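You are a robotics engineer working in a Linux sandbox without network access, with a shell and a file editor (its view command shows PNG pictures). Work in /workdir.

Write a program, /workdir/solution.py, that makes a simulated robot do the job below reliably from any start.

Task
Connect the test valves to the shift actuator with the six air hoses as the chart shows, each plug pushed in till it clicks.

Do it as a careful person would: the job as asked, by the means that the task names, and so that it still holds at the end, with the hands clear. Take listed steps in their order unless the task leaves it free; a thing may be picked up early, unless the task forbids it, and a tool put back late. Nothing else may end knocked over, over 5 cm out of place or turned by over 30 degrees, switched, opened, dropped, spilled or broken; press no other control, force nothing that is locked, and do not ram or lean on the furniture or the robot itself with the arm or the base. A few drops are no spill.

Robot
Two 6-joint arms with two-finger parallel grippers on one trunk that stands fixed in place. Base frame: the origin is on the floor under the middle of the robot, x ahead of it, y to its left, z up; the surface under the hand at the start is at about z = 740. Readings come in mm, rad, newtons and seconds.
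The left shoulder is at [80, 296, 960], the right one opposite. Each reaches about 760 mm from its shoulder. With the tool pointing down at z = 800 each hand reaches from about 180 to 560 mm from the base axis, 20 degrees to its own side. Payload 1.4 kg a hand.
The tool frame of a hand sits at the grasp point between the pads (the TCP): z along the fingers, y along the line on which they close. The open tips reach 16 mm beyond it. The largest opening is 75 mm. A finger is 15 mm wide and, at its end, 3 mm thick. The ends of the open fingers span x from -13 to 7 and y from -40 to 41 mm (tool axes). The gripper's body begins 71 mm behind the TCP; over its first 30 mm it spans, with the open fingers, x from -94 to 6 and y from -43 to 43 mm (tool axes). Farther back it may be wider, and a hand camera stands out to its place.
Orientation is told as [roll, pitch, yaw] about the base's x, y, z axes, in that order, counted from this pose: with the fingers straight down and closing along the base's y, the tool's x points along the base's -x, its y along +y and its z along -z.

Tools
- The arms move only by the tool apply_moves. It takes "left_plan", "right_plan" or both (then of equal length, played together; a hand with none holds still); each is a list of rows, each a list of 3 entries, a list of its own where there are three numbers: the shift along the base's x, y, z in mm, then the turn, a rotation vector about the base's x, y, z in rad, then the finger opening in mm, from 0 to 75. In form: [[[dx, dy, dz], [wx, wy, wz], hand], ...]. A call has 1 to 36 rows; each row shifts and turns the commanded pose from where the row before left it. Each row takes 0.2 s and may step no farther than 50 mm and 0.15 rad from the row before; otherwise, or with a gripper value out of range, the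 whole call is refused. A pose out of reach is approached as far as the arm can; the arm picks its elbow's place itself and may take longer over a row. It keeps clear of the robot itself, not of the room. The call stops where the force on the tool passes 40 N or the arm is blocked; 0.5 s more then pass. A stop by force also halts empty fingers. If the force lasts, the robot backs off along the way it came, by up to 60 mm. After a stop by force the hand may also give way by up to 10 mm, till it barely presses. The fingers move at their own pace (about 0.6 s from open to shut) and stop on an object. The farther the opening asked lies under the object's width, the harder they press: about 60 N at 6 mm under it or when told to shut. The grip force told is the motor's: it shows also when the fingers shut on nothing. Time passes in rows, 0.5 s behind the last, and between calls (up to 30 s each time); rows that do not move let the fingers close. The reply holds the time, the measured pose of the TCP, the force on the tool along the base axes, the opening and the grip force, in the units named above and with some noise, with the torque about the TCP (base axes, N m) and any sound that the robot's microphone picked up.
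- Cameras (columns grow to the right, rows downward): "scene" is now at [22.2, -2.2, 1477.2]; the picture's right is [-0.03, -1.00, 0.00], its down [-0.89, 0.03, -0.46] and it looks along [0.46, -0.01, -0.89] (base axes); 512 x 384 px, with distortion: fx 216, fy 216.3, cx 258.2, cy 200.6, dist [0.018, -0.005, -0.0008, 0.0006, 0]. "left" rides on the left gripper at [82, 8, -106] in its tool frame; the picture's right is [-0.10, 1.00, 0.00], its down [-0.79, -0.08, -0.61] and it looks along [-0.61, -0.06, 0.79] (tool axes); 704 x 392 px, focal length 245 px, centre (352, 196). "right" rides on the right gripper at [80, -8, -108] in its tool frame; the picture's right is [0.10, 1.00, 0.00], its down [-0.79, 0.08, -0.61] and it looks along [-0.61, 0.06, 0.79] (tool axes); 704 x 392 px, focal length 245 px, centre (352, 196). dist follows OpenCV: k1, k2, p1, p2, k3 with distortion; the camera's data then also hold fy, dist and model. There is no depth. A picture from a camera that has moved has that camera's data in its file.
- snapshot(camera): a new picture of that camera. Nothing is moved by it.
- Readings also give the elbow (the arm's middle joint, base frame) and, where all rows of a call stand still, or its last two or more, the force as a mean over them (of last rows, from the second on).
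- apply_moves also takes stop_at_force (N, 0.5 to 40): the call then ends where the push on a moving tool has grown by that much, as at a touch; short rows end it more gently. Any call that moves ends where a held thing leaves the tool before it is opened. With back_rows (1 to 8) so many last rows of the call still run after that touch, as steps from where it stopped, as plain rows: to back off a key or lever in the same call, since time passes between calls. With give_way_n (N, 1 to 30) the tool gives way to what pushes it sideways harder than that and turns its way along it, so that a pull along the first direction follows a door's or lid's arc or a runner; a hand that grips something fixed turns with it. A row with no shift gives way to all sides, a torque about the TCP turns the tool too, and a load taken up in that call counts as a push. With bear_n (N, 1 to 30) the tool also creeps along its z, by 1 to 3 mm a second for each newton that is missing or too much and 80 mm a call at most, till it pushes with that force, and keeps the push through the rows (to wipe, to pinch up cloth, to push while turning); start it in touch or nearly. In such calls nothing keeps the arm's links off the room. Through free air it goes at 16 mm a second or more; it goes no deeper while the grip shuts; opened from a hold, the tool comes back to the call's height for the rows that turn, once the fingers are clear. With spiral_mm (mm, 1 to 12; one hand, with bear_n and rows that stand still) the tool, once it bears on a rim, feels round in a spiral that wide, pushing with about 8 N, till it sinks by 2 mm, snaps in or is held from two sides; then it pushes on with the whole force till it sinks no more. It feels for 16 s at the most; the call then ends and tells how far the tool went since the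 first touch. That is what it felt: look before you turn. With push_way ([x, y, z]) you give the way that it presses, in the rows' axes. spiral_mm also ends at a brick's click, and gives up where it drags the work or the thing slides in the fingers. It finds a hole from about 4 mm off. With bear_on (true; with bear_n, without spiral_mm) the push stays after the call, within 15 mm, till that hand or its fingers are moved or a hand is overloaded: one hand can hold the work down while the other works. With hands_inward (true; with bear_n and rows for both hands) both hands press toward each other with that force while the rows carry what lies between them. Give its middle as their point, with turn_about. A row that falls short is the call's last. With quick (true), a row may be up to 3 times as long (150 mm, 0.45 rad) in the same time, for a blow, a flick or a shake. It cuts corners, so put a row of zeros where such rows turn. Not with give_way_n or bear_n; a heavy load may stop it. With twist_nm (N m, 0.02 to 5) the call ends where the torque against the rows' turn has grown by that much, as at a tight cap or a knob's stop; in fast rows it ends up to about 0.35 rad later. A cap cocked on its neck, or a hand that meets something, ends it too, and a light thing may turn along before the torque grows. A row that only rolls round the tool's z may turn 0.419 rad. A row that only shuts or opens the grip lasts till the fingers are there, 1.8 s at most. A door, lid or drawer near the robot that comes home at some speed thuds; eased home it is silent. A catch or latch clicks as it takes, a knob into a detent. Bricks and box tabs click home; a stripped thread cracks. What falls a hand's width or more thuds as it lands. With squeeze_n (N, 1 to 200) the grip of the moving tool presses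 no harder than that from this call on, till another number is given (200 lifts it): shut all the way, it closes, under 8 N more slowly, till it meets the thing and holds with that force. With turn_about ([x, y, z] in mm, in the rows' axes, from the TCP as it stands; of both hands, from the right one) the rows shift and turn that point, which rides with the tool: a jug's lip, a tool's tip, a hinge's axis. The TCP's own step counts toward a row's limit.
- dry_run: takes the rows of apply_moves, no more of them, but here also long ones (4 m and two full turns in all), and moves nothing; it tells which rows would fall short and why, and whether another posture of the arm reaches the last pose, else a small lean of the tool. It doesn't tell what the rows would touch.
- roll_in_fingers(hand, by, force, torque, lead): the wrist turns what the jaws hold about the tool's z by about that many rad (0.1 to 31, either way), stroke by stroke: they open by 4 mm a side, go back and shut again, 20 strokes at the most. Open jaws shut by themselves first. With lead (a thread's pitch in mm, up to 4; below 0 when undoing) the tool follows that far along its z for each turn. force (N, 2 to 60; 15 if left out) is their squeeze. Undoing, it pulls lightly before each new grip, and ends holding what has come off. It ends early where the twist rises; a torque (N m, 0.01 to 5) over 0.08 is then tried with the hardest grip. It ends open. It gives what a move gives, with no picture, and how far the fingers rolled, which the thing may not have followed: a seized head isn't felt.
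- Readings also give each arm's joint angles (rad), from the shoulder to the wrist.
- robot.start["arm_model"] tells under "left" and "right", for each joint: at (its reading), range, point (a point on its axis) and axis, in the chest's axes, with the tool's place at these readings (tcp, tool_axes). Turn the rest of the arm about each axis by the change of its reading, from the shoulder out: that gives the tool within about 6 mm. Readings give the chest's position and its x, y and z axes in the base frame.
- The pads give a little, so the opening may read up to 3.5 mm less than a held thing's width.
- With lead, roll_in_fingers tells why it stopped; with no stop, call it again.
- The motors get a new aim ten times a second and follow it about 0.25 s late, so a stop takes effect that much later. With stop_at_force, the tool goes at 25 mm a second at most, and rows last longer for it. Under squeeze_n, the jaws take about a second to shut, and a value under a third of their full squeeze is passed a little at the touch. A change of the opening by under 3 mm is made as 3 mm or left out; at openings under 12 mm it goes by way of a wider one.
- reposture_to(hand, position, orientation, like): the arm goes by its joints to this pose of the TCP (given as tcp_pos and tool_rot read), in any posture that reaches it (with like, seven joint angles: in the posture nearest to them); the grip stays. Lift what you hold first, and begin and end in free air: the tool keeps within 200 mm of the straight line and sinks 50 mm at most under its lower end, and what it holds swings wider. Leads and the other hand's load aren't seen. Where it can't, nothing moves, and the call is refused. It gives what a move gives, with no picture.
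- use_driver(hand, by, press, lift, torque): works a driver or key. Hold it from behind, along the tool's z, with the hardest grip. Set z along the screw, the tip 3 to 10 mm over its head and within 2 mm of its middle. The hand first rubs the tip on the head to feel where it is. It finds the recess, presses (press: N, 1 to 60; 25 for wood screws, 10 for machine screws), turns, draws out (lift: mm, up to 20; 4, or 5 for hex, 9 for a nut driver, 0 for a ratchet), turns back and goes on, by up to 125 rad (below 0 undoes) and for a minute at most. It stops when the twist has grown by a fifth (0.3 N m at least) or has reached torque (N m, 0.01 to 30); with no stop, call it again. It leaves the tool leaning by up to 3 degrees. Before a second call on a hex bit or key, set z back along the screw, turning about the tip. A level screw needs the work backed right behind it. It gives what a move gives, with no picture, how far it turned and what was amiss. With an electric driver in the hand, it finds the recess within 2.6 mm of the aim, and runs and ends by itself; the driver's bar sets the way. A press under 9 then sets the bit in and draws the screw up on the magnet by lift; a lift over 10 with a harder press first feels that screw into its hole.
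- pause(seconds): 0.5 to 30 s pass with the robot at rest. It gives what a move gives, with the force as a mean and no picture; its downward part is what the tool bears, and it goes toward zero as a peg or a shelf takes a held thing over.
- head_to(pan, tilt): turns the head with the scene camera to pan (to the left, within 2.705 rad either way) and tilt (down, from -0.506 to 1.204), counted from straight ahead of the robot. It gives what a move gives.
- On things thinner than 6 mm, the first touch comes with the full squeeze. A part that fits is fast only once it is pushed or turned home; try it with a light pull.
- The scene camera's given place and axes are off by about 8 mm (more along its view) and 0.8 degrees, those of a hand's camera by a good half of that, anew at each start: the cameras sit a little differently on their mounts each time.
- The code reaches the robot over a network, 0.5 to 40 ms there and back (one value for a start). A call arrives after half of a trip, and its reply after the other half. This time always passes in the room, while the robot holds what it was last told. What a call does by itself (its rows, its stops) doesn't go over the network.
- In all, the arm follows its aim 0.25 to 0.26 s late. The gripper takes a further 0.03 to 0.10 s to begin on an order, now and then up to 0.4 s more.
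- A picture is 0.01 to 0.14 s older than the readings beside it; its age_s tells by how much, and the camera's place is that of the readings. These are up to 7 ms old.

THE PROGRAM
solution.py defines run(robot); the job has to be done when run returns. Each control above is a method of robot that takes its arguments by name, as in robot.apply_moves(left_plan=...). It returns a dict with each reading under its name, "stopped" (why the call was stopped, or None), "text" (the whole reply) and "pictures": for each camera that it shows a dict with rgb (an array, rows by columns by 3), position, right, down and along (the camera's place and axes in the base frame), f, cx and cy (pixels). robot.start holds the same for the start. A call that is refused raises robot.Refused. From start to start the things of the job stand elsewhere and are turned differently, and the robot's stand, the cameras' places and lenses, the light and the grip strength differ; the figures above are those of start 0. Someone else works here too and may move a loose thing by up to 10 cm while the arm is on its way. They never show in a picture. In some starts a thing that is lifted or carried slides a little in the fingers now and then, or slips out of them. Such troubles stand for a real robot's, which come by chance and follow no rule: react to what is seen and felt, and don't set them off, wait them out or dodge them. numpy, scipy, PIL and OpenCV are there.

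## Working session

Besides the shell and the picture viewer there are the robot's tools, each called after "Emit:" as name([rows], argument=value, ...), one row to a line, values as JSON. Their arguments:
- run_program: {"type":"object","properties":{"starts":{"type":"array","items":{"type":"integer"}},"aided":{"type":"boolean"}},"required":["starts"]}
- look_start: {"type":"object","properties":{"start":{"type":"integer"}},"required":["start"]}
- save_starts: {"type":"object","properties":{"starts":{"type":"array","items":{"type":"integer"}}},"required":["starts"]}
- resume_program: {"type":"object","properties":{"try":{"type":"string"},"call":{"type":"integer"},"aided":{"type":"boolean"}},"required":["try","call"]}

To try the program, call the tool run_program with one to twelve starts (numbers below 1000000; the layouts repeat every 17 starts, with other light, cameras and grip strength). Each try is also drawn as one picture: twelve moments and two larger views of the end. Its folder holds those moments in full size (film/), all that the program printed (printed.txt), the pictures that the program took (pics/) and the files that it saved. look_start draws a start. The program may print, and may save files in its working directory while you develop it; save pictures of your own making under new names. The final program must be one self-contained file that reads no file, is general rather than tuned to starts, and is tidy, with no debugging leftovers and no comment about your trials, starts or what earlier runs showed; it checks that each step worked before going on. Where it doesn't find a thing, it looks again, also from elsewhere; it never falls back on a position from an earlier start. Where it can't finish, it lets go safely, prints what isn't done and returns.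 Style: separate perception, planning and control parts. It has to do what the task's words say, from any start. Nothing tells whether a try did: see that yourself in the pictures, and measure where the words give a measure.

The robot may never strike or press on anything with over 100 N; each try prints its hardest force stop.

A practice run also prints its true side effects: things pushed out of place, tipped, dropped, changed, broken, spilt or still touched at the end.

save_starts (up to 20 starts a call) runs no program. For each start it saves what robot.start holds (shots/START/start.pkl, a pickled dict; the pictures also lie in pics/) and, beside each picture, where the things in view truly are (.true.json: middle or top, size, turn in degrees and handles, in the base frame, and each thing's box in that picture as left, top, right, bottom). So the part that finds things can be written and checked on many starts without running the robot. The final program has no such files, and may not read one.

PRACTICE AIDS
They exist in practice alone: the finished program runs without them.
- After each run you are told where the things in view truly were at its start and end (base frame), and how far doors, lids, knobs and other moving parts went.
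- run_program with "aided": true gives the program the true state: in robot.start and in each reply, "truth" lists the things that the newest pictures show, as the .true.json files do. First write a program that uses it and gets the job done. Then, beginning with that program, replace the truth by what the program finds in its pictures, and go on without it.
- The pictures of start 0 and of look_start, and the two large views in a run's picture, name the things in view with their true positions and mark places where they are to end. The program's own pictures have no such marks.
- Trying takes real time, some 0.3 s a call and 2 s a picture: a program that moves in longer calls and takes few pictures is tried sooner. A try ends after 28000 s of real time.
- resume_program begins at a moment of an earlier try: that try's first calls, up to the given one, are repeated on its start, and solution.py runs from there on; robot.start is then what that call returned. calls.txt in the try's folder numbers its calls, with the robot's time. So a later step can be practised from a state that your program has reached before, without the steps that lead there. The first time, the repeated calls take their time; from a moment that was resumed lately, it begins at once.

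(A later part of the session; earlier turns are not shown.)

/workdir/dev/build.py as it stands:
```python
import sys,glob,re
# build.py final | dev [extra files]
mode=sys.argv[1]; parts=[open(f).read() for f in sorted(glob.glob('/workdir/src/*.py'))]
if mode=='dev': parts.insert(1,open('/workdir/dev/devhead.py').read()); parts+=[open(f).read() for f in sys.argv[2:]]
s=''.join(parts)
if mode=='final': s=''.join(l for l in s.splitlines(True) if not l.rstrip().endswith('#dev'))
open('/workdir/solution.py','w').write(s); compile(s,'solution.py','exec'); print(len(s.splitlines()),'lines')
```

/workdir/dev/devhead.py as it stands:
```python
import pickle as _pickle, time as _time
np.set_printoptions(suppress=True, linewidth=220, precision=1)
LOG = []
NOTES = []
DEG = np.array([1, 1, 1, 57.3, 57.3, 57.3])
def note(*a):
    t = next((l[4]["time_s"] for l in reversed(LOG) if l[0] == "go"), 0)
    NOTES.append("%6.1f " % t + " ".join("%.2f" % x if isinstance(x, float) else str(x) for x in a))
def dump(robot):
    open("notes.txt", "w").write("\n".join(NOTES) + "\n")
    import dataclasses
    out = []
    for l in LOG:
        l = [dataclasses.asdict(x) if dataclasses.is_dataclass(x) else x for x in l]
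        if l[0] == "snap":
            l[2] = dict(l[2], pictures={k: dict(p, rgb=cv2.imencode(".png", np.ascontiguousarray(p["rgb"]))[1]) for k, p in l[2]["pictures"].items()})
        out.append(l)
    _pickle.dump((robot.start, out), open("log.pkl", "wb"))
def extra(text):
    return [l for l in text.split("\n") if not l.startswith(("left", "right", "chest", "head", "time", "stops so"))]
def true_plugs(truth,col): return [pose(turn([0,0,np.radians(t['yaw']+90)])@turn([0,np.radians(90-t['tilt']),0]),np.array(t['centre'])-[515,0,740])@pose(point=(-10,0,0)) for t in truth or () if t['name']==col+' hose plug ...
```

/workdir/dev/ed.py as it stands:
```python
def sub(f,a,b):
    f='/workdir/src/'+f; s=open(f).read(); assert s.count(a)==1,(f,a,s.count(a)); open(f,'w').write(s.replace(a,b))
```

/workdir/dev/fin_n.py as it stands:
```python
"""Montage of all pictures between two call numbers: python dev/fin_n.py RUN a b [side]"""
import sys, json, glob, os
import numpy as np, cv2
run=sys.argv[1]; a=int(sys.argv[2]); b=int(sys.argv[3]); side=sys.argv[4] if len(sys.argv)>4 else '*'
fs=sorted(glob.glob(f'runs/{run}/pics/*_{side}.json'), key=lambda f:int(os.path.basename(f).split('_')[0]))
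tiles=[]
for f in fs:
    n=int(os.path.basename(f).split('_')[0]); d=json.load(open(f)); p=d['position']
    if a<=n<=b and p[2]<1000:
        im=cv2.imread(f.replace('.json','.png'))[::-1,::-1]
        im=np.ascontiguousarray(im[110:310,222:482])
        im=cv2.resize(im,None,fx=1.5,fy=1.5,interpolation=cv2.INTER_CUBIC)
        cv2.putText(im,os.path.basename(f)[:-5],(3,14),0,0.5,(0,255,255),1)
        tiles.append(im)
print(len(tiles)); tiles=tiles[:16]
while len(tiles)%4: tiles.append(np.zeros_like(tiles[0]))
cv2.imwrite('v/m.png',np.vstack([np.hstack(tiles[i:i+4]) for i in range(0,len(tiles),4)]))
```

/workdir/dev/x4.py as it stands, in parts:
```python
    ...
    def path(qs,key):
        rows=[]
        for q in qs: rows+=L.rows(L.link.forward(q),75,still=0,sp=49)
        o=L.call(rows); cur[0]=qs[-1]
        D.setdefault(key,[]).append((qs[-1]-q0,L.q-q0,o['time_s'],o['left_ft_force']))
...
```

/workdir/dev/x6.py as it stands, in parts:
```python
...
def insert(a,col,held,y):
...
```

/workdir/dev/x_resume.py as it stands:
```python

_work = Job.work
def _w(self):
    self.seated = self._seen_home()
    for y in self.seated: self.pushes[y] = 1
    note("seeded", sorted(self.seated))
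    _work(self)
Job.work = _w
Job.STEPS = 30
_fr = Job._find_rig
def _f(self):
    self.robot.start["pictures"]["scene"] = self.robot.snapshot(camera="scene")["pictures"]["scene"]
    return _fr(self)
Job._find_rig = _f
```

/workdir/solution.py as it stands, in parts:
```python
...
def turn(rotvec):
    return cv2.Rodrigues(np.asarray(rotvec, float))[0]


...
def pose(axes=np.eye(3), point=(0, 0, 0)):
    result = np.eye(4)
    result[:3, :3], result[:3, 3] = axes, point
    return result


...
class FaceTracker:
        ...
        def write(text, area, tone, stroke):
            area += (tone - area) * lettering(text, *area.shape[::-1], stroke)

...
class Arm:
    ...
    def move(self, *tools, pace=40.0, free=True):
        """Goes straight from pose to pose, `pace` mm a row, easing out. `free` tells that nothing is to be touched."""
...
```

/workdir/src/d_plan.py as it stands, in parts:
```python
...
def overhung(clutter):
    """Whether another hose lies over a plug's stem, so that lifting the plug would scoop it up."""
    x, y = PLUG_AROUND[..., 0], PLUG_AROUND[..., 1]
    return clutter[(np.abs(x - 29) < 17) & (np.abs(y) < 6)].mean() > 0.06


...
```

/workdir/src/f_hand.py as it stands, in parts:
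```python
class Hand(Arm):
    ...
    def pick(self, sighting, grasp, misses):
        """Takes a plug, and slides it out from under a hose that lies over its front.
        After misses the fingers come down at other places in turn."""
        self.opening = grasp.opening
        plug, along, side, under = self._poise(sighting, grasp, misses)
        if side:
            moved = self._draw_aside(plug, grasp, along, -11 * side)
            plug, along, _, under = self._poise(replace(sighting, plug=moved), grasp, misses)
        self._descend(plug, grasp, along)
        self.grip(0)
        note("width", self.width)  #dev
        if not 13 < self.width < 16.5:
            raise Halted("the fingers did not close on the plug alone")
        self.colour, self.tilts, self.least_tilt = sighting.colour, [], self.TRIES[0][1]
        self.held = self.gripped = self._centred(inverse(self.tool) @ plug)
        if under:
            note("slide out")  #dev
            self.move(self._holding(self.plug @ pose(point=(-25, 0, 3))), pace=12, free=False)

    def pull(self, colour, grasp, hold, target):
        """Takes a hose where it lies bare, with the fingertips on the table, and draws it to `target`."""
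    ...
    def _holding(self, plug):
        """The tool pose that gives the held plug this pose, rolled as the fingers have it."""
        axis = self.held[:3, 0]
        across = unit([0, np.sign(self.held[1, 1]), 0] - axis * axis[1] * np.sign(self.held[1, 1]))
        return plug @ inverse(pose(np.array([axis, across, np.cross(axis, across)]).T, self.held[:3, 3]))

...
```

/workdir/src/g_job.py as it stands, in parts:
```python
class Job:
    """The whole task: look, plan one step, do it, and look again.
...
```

View /workdir/v/m.png

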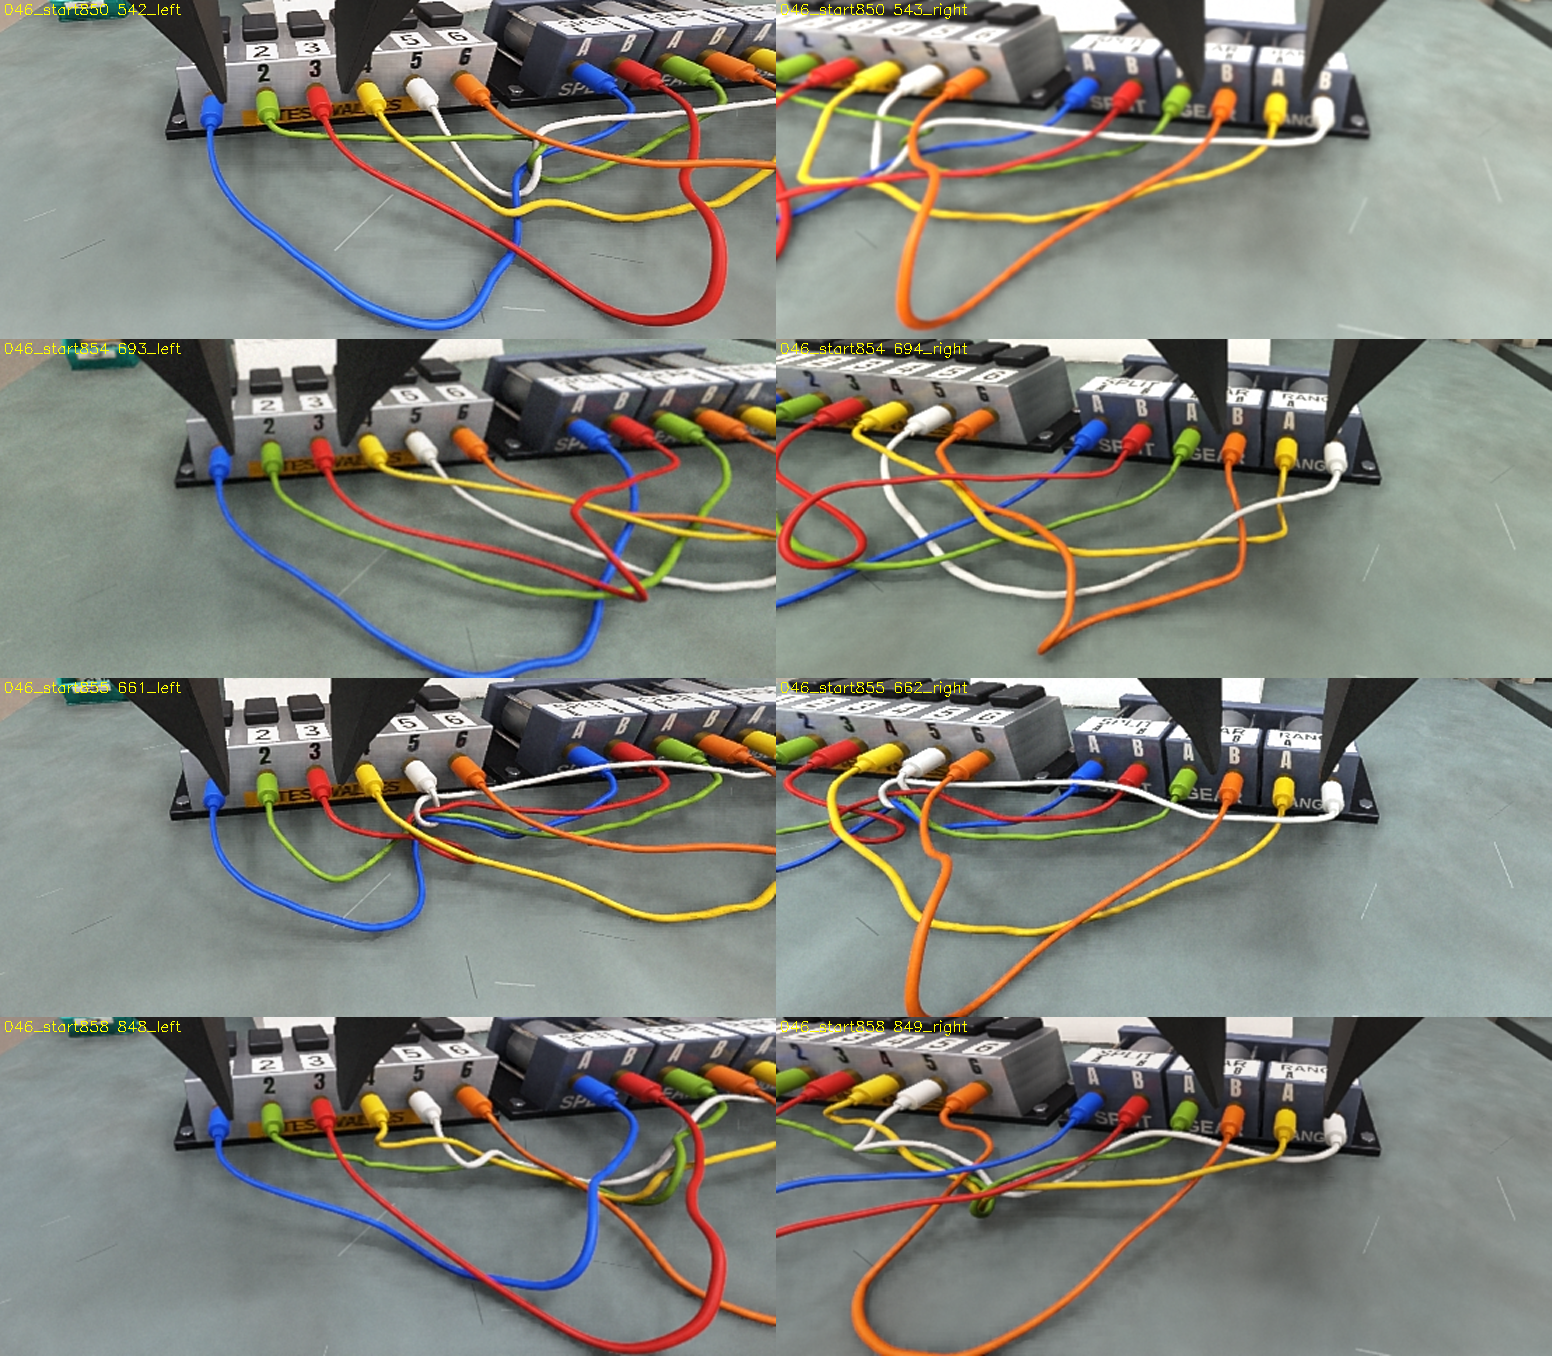

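```bash
cd /workdir && cp -r src dev/src_046 && cp solution.py dev/solution_final_046.py && cat > /tmp/e.py <<'EOF'
import sys; sys.path.insert(0,'/workdir/dev')
from ed import sub
sub('f_hand.py','''        if under:
            self.move(self._holding(self.plug @ pose(point=(-25, 0, 3))), pace=12, free=False)
''','''        if under:
            note("UNDER")  #dev
            way = (pose(point=(-25, 0, 3)), pose(turn([0, min(grasp.pitch, 0.25), 0]), (-50, 0, 11)))
            self.move(*(self._holding(self.plug @ back) for back in way), pace=12, free=False)
''')
sub('d_plan.py','clutter[(np.abs(x - 29) < 17) & (np.abs(y) < 6)].mean() > 0.06','clutter[(np.abs(x - 31) < 19) & (np.abs(y) < 6)].mean() > 0.055')
EOF
python /tmp/e.py && python dev/build.py dev dev/x_resume.py && grep -n "UNDER" -B3 -A4 solution.py
```

```text
Traceback (most recent call last):
  File "/tmp/e.py", line 3, in <module>
    sub('f_hand.py','''        if under:
    ~~~^^^^^^^^^^^^^^^^^^^^^^^^^^^^^^^^^
                self.move(self._holding(self.plug @ pose(point=(-25, 0, 3))), pace=12, free=False)
                ^^^^^^^^^^^^^^^^^^^^^^^^^^^^^^^^^^^^^^^^^^^^^^^^^^^^^^^^^^^^^^^^^^^^^^^^^^^^^^^^^^
    ...<3 lines>...
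                self.move(*(self._holding(self.plug @ back) for back in way), pace=12, free=False)
                ^^^^^^^^^^^^^^^^^^^^^^^^^^^^^^^^^^^^^^^^^^^^^^^^^^^^^^^^^^^^^^^^^^^^^^^^^^^^^^^^^^
    ''')
    ^^^^
  File "/workdir/dev/ed.py", line 2, in sub
    f='/workdir/src/'+f; s=open(f).read(); assert s.count(a)==1,(f,a,s.count(a)); open(f,'w').write(s.replace(a,b))
                                                  ^^^^^^^^^^^^^
AssertionError: ('/workdir/src/f_hand.py', '        if under:\n            self.move(self._holding(self.plug @ pose(point=(-25, 0, 3))), pace=12, free=False)\n', 0)
```

Emit:
resume_program(try="046_start856", call=484, aided=true)

```text
start 856: the program crashed; ended at 838 s after 0 calls; force stops 0; side effects: none; picture: runs/047_start856/film.png
truly, at the start (base frame, mm): blue air hose middle [276.0, 212.0, 743.0]; blue hose plug middle [407.0, 235.0, 748.0], turned -98.0 degrees; blue hose plug middle [397.0, 155.0, 748.0], turned -98.0 degrees; green air hose middle [253.0, 57.0, 743.0]; green hose plug middle [386.0, 65.0, 748.0], turned -104.0 degrees; green hose plug middle [367.0, -12.0, 748.0], turned -104.0 degrees; red air hose middle [327.0, 399.0, 743.0]; red hose plug middle [461.0, 401.0, 748.0], turned -107.0 degrees; red hose plug middle [438.0, 324.0, 748.0], turned -107.0 degrees; yellow air hose middle [341.0, -66.0, 743.0]; yellow hose plug middle [474.0, -55.0, 748.0], turned -103.0 degrees; yellow hose plug middle [457.0, -133.0, 748.0], turned -103.0 degrees; white air hose middle [343.0, 96.0, 744.0]; white hose plug middle [468.0, 143.0, 748.0], turned -90.0 degrees; white hose plug middle [468.0, 63.0, 748.0], turned -90.0 degrees; orange air hose middle [335.0, -256.0, 743.0]
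truly, at the end (base frame, mm): blue air hose middle [367.0, 258.0, 751.0]; blue hose plug middle [508.0, 249.0, 780.0], turned -89.0 degrees; blue hose plug middle [467.0, 270.0, 749.0], turned -79.0 degrees; green air hose middle [425.0, 42.0, 755.0]; green hose plug middle [508.0, 210.0, 780.0], turned -89.0 degrees; green hose plug middle [504.0, -131.0, 780.0], turned -90.0 degrees; red air hose middle [327.0, 399.0, 743.0]; red hose plug middle [461.0, 401.0, 748.0], turned -107.0 degrees; red hose plug middle [438.0, 324.0, 748.0], turned -107.0 degrees; yellow air hose middle [422.0, -42.0, 763.0]; yellow hose plug middle [508.0, 130.0, 780.0], turned -90.0 degrees; yellow hose plug middle [508.0, -211.0, 780.0], turned -90.0 degrees; white air hose middle [482.0, -63.0, 778.0]; white hose plug middle [507.0, 89.0, 780.0], turned -88.0 degrees; white hose plug middle [507.0, -249.0, 780.0], turned -92.0 degrees; orange air hose middle [392.0, -61.0, 758.0]
Traceback (most recent call last):
  File "solution.py", line 2021, in run
    job.prepare()
    ~~~~~~~~~~~^^
  File "solution.py", line 1892, in prepare
    rig = self._find_rig()
  File "solution.py", line 1866, in _find_rig
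    rig = find_rig(Picture(self.robot.start["pictures"]["scene"]))
                           ~~~~~~~~~~~~~~~~~~~~~~~~~~~~^^^^^^^^^
KeyError: 'scene'
```

```bash
cd /workdir && grep -n "if under" -B3 -A4 src/f_hand.py; python - <<'EOF'
import glob,os
fs=sorted([os.path.basename(f) for f in glob.glob('runs/046_start856/pics/*.png')],key=lambda f:int(f.split('_')[0]))[3:]
sn=[l.split() for l in open('runs/046_start856/calls.txt') if 'snapshot' in l]
print(len(fs),len(sn))
for f,s in zip(fs,sn):
    if 465<int(f.split('_')[0])<490: print(f,s)
EOF
```

```text
127-            raise Halted("the fingers did not close on the plug alone")
128-        self.colour, self.tilts, self.least_tilt = sighting.colour, [], self.TRIES[0][1]
129-        self.held = self.gripped = self._centred(inverse(self.tool) @ plug)
130:        if under:
131-            note("slide out")  #dev
132-            self.move(self._holding(self.plug @ pose(point=(-25, 0, 3))), pace=12, free=False)
133-
134-    def pull(self, colour, grasp, hold, target):
389 389
470_left.png ['427', '757.4', 's', 'snapshot']
471_right.png ['428', '757.5', 's', 'snapshot']
474_left.png ['431', '761.3', 's', 'snapshot']
475_right.png ['432', '761.6', 's', 'snapshot']
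477_right.png ['434', '768.0', 's', 'snapshot']
485_right.png ['442', '782.1', 's', 'snapshot']
487_right.png ['444', '784.4', 's', 'snapshot']
489_right.png ['446', '786.7', 's', 'snapshot']
```

```bash
cd /workdir && cat > /tmp/e.py <<'EOF'
import sys; sys.path.insert(0,'/workdir/dev')
from ed import sub
sub('f_hand.py','''            self.move(self._holding(self.plug @ pose(point=(-25, 0, 3))), pace=12, free=False)
''','''            way = (pose(point=(-25, 0, 3)), pose(turn([0, min(grasp.pitch, 0.25), 0]), (-50, 0, 11)))
            self.move(*(self._holding(self.plug @ back) for back in way), pace=12, free=False)
''')
sub('d_plan.py','clutter[(np.abs(x - 29) < 17) & (np.abs(y) < 6)].mean() > 0.06','clutter[(np.abs(x - 31) < 19) & (np.abs(y) < 6)].mean() > 0.055')
EOF
python /tmp/e.py && python dev/build.py dev dev/x_resume.py && grep -n "slide out" -B3 -A4 solution.py; tail -5 solution.py
```

```text
2096 lines
1744-        self.colour, self.tilts, self.least_tilt = sighting.colour, [], self.TRIES[0][1]
1745-        self.held = self.gripped = self._centred(inverse(self.tool) @ plug)
1746-        if under:
1747:            note("slide out")  #dev
1748-            way = (pose(point=(-25, 0, 3)), pose(turn([0, min(grasp.pitch, 0.25), 0]), (-50, 0, 11)))
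1749-            self.move(*(self._holding(self.plug @ back) for back in way), pace=12, free=False)
1750-
1751-    def pull(self, colour, grasp, hold, target):
_fr = Job._find_rig
def _f(self):
    self.robot.start["pictures"]["scene"] = self.robot.snapshot(camera="scene")["pictures"]["scene"]
    return _fr(self)
Job._find_rig = _f
```

```bash
cd /workdir && sed -i 's/Job.STEPS = 30/Job.STEPS = 1/' dev/x_resume.py && python dev/build.py dev dev/x_resume.py && python -c "import solution; print(solution.Job.STEPS)"
```

```text
2096 lines
1
```

Emit:
resume_program(try="046_start856", call=432, aided=true)

```text
start 856: the program ran to its end; ended at 887 s after 79 calls; force stops 0; side effects: none; picture: runs/048_start856/film.png
truly, at the start (base frame, mm): blue air hose middle [276.0, 212.0, 743.0]; blue hose plug middle [407.0, 235.0, 748.0], turned -98.0 degrees; blue hose plug middle [397.0, 155.0, 748.0], turned -98.0 degrees; green air hose middle [253.0, 57.0, 743.0]; green hose plug middle [386.0, 65.0, 748.0], turned -104.0 degrees; green hose plug middle [367.0, -12.0, 748.0], turned -104.0 degrees; red air hose middle [327.0, 399.0, 743.0]; red hose plug middle [461.0, 401.0, 748.0], turned -107.0 degrees; red hose plug middle [438.0, 324.0, 748.0], turned -107.0 degrees; yellow air hose middle [341.0, -66.0, 743.0]; yellow hose plug middle [474.0, -55.0, 748.0], turned -103.0 degrees; yellow hose plug middle [457.0, -133.0, 748.0], turned -103.0 degrees; white air hose middle [343.0, 96.0, 744.0]; white hose plug middle [468.0, 143.0, 748.0], turned -90.0 degrees; white hose plug middle [468.0, 63.0, 748.0], turned -90.0 degrees; orange air hose middle [335.0, -256.0, 743.0]
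truly, at the end (base frame, mm): blue air hose middle [367.0, 258.0, 751.0]; blue hose plug middle [508.0, 249.0, 780.0], turned -89.0 degrees; blue hose plug middle [467.0, 270.0, 749.0], turned -79.0 degrees; green air hose middle [427.0, 41.0, 755.0]; green hose plug middle [508.0, 210.0, 780.0], turned -90.0 degrees; green hose plug middle [508.0, -131.0, 780.0], turned -90.0 degrees; red air hose middle [327.0, 399.0, 743.0]; red hose plug middle [461.0, 401.0, 748.0], turned -107.0 degrees; red hose plug middle [438.0, 324.0, 748.0], turned -107.0 degrees; yellow air hose middle [422.0, -42.0, 763.0]; yellow hose plug middle [508.0, 130.0, 780.0], turned -88.0 degrees; yellow hose plug middle [508.0, -211.0, 780.0], turned -90.0 degrees; white air hose middle [458.0, -51.0, 772.0]; white hose plug middle [507.0, 89.0, 780.0], turned -89.0 degrees; white hose plug middle [507.0, -249.0, 780.0], turned -91.0 degrees; orange air hose middle [392.0, -58.0, 758.0]
Not seen to be connected: valve 3, SPLIT A, SPLIT B
```

```bash
cd /workdir && grep -A12 " STEP " runs/048_start856/notes.txt | cut -c1-170 | head -24; python dev/fin_n.py 048_start856 0 9999 right
```

```text
 828.8 STEP right green [-57.7  -4. ] -131.00 [ -17. -131.] (0.55, 0, False) 
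 836.6 look 75 (10, array([ 2.2, -2.3, -2.1, -0.5,  0.5, -0.3]))
 836.6 hover 0.70 cover white [(-12, 0), (-22, 0), (-12, -11)] 1.00 [ 0.  -0.3  0.1 -0.2 -0.3  0.8] [ 0.3 -0.3 -0.2  0.   0.   0.4]
 845.4 down -12 [-1.6  3.1 -1.9 -0.3 -0.2  0.1]
 846.7 width 14.90
 846.7 slide out
 853.3 look 88 (15, array([ 0.4,  2. ,  0. ,  0. , -0.2,  0.4]))
 853.3 held 1.00 tip [ -11.6 -126.9   49.9] axis [-0.8 -0.2] grip [-12.4  -1.   12.9] [ 1.4  0.4 -1.2  0.4 -0.8  0.2] F [-0.8  0.8  1.4] 14.90 0 free [-0. -0.]
 855.7 approach [2.3 0.6 1.5] [ 0.3  1.8 -8.7  2.9  3.2  0.6]
 855.7 look 91 (13, array([ 0.2, -0.4,  0.6,  0. ,  0.2,  0.1]))
 855.7 held 1.00 tip [  -6.8 -131.8   39.8] axis [ 0.4 -0.5] grip [-12.2  -0.9  13. ] [ 1.2 -0.  -0.1  0.1 -0.5  0.4] F [-3.8 -1.5  0.5] 14.90 0 free [-0.2 -0.1]
 858.1 approach [-0.5  0.8  0.7] [ 2.6 -4.4  5.8 -5.8  1.8  3.2]
 858.1 look 94 (14, array([-0. ,  0.2,  0.5,  0. ,  0.1, -0. ]))
12
```

View /workdir/v/m.png

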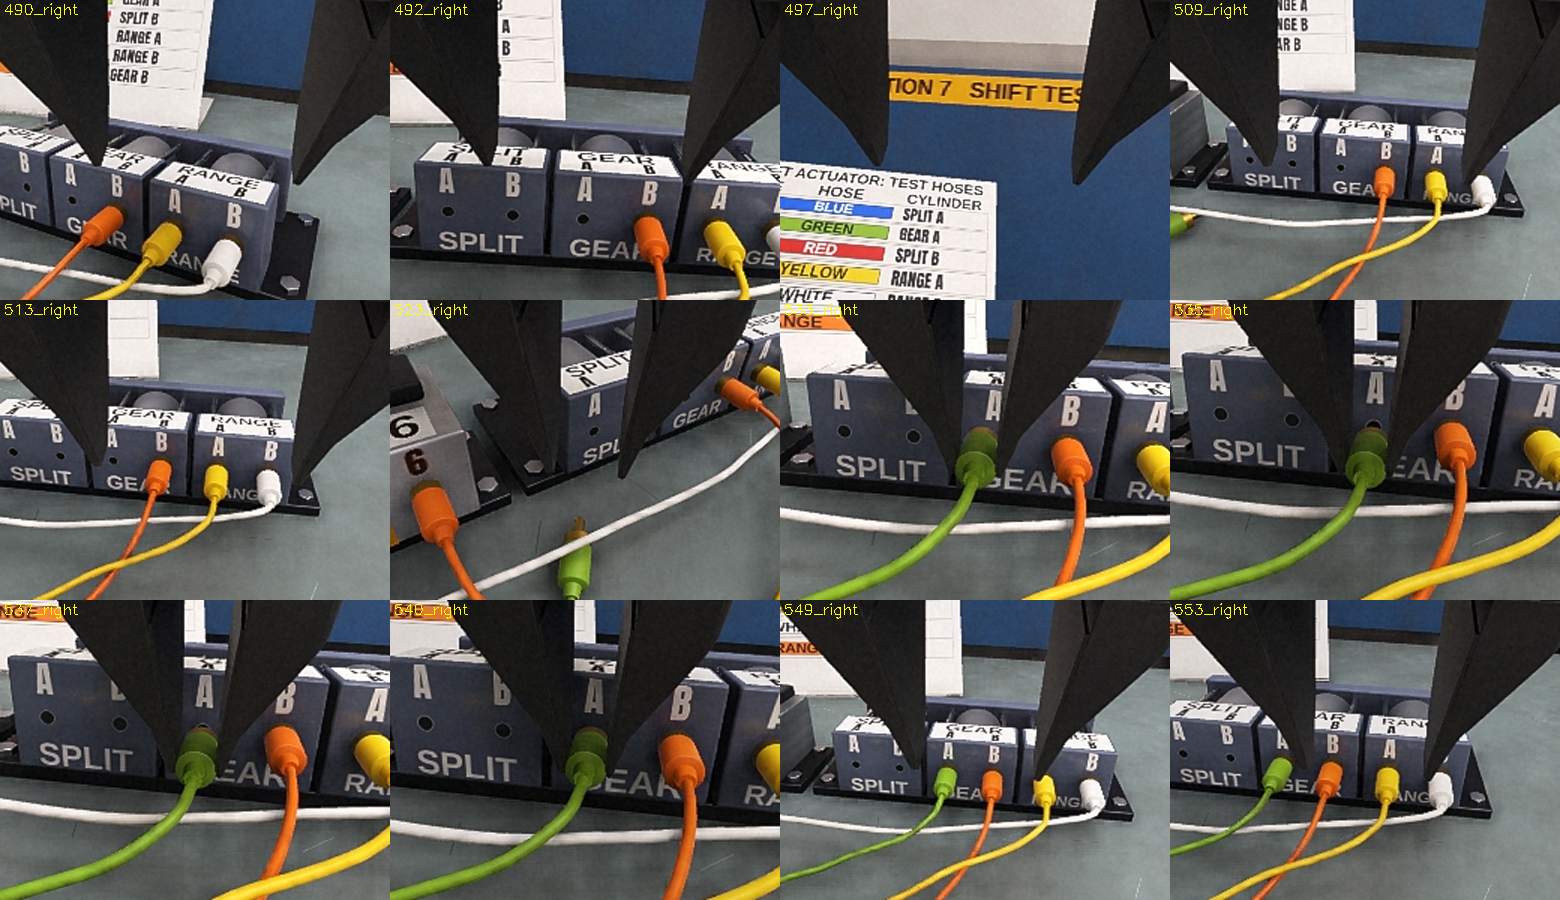

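```bash
cd /workdir && cat dev/build.py; python dev/build.py final; sed -n 420,445p solution.py; cat src/c_trail.py | head -c 14000; python -m pyflakes solution.py 2>&1 | head; python -m pycodestyle --max-line-length=120 solution.py 2>&1 | head
```

```text
import sys,glob,re
# build.py final | dev [extra files]
mode=sys.argv[1]; parts=[open(f).read() for f in sorted(glob.glob('/workdir/src/*.py'))]
if mode=='dev': parts.insert(1,open('/workdir/dev/devhead.py').read()); parts+=[open(f).read() for f in sys.argv[2:]]
s=''.join(parts)
if mode=='final': s=''.join(l for l in s.splitlines(True) if not l.rstrip().endswith('#dev'))
open('/workdir/solution.py','w').write(s); compile(s,'solution.py','exec'); print(len(s.splitlines()),'lines')
2026 lines
    colours = [BY_HUE[rank] for rank in np.argsort(np.argsort([hue for _, hue in bars]))]
    gray, seen = np.ascontiguousarray(picture.gray[upright]), np.concatenate([corners for corners, _ in bars])
    for white in range(len(VALVES)):
        corners = np.float32([(BAR[side], (row + part) * ROW) for row in range(len(VALVES)) if row != white
                              for side, part in ((0, 0.17), (1, 0.17), (1, 0.83), (0, 0.83))])
        mapping, _ = cv2.findHomography(seen, corners)
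        flat = cv2.warpPerspective(gray, mapping, (NAMES[1], len(VALVES) * ROW),
                                   flags=cv2.INTER_CUBIC, borderValue=-1e3)
        misfit = (cv2.perspectiveTransform(seen[None], mapping)[0] - corners)[:, 1].std()
        if misfit > 0.16 * ROW or flat[:, NUMBERS[0]:].min() < -200:
            continue
        valves, valves_match = read_column(flat, *NUMBERS, [str(number) for number in VALVES])
        ports, ports_match = read_column(flat, *NAMES, list(PORTS))
        rows = zip(colours[:white] + ["white"] + colours[white:], valves, ports)
        readings.append((min(valves_match, ports_match),
                         {colour: (VALVES[int(valve)], PORTS[port]) for colour, valve, port in rows}))
    match, chart = max(readings, key=lambda reading: reading[0])
    return chart if match > 0.4 else None


# A plug's frame lies in the middle of its coloured body, with x toward the tip.
NOTHING, BRASS, PAINT = range(3)
PLUG_TIP, PLUG_RADIUS, STEM = 31.0, 8.0, 14.0
SEATED_X = STEM - PLUG_TIP
# The cylinders that make up a plug and the start of its hose: from x, to x, radius, stuff.
PLUG_PARTS = np.array([(17, 30, 2.5, BRASS), (11, 17, 7.8, BRASS), (-10.3, 11, 7.8, PAINT),


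class Overview:
    """The table as seen from above, put together from the pictures of both hands. Points are complex numbers."""

    CELL, CORNER, STRIDE = 1.5, -380 - 540j, 4
    POINTS = grid(np.arange(CORNER.real, 120, CELL), np.arange(CORNER.imag, 540, CELL), 3)
    BENDS = np.linspace(-0.45, 0.45, 7)

    def __init__(self, sights):
        self.maps = {colour: np.zeros(self.POINTS.shape[:2], np.float32) for colour in COLOURS}
        for sight in sights:
            eye, pixels = sight.camera[:3, 3], sight.picture.pixels(self.POINTS, sight.camera)
            shown = sight.picture.holds(pixels) & (self.POINTS[..., 1] * eye[1] >= 0) & ~behind_blocks(eye, self.POINTS)
            for colour in COLOURS:
                self.maps[colour][shown] = sample(sight.maps[colour], pixels)[shown]
        self.maps["white"][self.POINTS[..., 0] < TABLE_EDGE + 12] = 0

    def _at(self, image, points):
        cells = (np.atleast_2d(points) - self.CORNER) / self.CELL
        return sample(image, np.stack([cells.real, cells.imag], -1)).reshape(np.shape(points))

    def _lines(self, colour):
        """The map of a colour without its broad patches."""
        disc = cv2.getStructuringElement(cv2.MORPH_ELLIPSE, (9, 9))
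        return cv2.GaussianBlur(cv2.morphologyEx(self.maps[colour], cv2.MORPH_TOPHAT, disc), (0, 0), 0.7)

    def _follow(self, colour, start, headings=np.linspace(-np.pi, np.pi, 24)):
        """The smooth path from a point that keeps best to the lines of a colour and never meets itself."""
        lines, paths, merits = self._lines(colour), np.full((len(headings), 1), start), np.zeros(len(headings))
        best = 0.0, paths[0]
        for _ in range(420 // self.STRIDE):
            turned = headings[:, None] + self.BENDS
            points = paths[:, -1:] + self.STRIDE * np.exp(1j * turned)
            gains = (merits[:, None] + self._at(lines, points) - 0.15 - 2.5 * self.BENDS ** 2).ravel()
            order, points, turned = np.argsort(-gains), points.ravel(), turned.ravel()
            cells = np.c_[points.real / 2.5, points.imag / 2.5, turned / 0.3][order].round() @ [1e6, 1e3, 1]
            kept = order[np.sort(np.unique(cells, return_index=True)[1])[:300]]
            paths, headings = np.c_[paths[kept // len(self.BENDS)], points[kept]], turned[kept]
            merits = gains[kept] - (np.abs(paths[:, :-4] - paths[:, -1:]) < 5).any(1)
            best = max(best, (merits.max(), paths[merits.argmax()]), key=lambda found: found[0])
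        return best[1]

    def _surveyed(self, colour, path):
        points = np.interp(np.arange(0, len(path), 1 / self.STRIDE), range(len(path)), path)
        own, others = self._at(self.maps[colour], points), [other for other in COLOURS if other != colour]
        loads = []
        for other in others:
            above = np.maximum(self._at(self.maps[other], points) - own - 0.2, 0) * (own < 0.4)
            spans = ndimage.find_objects(ndimage.label(ndimage.maximum_filter1d(above, 9))[0])
            loads += [((span.start + span.stop) / 2, other) for span, in spans if above[span].sum() > 1]
        foreign = np.max([self.maps[other] for other in others], 0) - cv2.dilate(self.maps[colour], np.ones((3, 3)))
        room = np.float32(ndimage.distance_transform_edt(foreign < 0.4)) * self.CELL
        bare = ndimage.uniform_filter1d(own, 15) > 0.3
        return Trail(np.c_[points.real, points.imag], loads, self._at(room, points) * bare)

    def trail(self, sighting):
        tail, backward = carry(sighting.plug, [-18, 0, 0]), heading_of(sighting.plug) + np.pi + self.BENDS
        return self._surveyed(sighting.colour, self._follow(sighting.colour, complex(*tail[:2]), backward))

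    def hidden_plug(self, colour, mates):
        """The plug at that end of a hose which is farther from its plugs that show, or None if the hose doesn't."""
        lines = self._lines(colour)
        seed = complex(*cv2.minMaxLoc(lines * cv2.blur(lines, (21, 21)))[3]) * self.CELL + self.CORNER
        path = self._follow(colour, self._follow(colour, seed)[-1])
        if len(path) < 15:
            return None
        path = max(path, path[::-1], key=lambda way: sum(abs(way[0] - complex(*mate[:2, 3])) for mate in mates))
        heading = np.angle(path[0] - path[3])
        middle = path[0] + 15 * np.exp(1j * heading)
        return Sighting(colour, lying_at((middle.real, middle.imag), heading), 0.0, trail=self._surveyed(colour, path))
python3.13: No module named pyflakes
python3.13: No module named pycodestyle
```

```bash
cd /workdir && python - <<'EOF'
p='dev/build.py'; s=open(p).read()
s=s.replace("open('/workdir/solution.py','w')","if mode=='final': s=re.sub(r'\\n\\n+(# ={20,}\\n# \\w+\\n)',r'\\n\\n\\n\\1',re.sub(r'\\n{4,}','\\n\\n\\n',s))\nopen('/workdir/solution.py','w')")
open(p,'w').write(s)
EOF
python dev/build.py final && python - <<'EOF'
import ast,re,collections
s=open('/workdir/solution.py').read(); t=ast.parse(s)
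defs=[n.name for n in ast.walk(t) if isinstance(n,(ast.FunctionDef,ast.ClassDef))]
for n in t.body:
    if isinstance(n,ast.Assign):
        defs+=[x.id for tg in n.targets for x in ast.walk(tg) if isinstance(x,ast.Name)]
    if isinstance(n,(ast.Import,ast.ImportFrom)): defs+=[a.asname or a.name for a in n.names]
words=collections.Counter(re.findall(r'\w+',s))
print('unused:',[d for d in defs if words[d]<2])
print(max(map(len,s.splitlines())), re.findall(r'note\(|LOG|dump|#dev|truth',s))
EOF
grep -n "^# =====" -B2 solution.py | head -40; cp solution.py dev/solution_final_049.py
```

```text
2026 lines
unused: []
120 []
25-
26-
27:# ======================================================================================
28-# Geometry
29:# ======================================================================================
--
112-
113-
114:# ======================================================================================
115-# Perception
116:# ======================================================================================
--
831-
832-
833:# ======================================================================================
834-# Planning
835:# ======================================================================================
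--
1350-
1351-
1352:# ======================================================================================
1353-# Control
1354:# ======================================================================================
```

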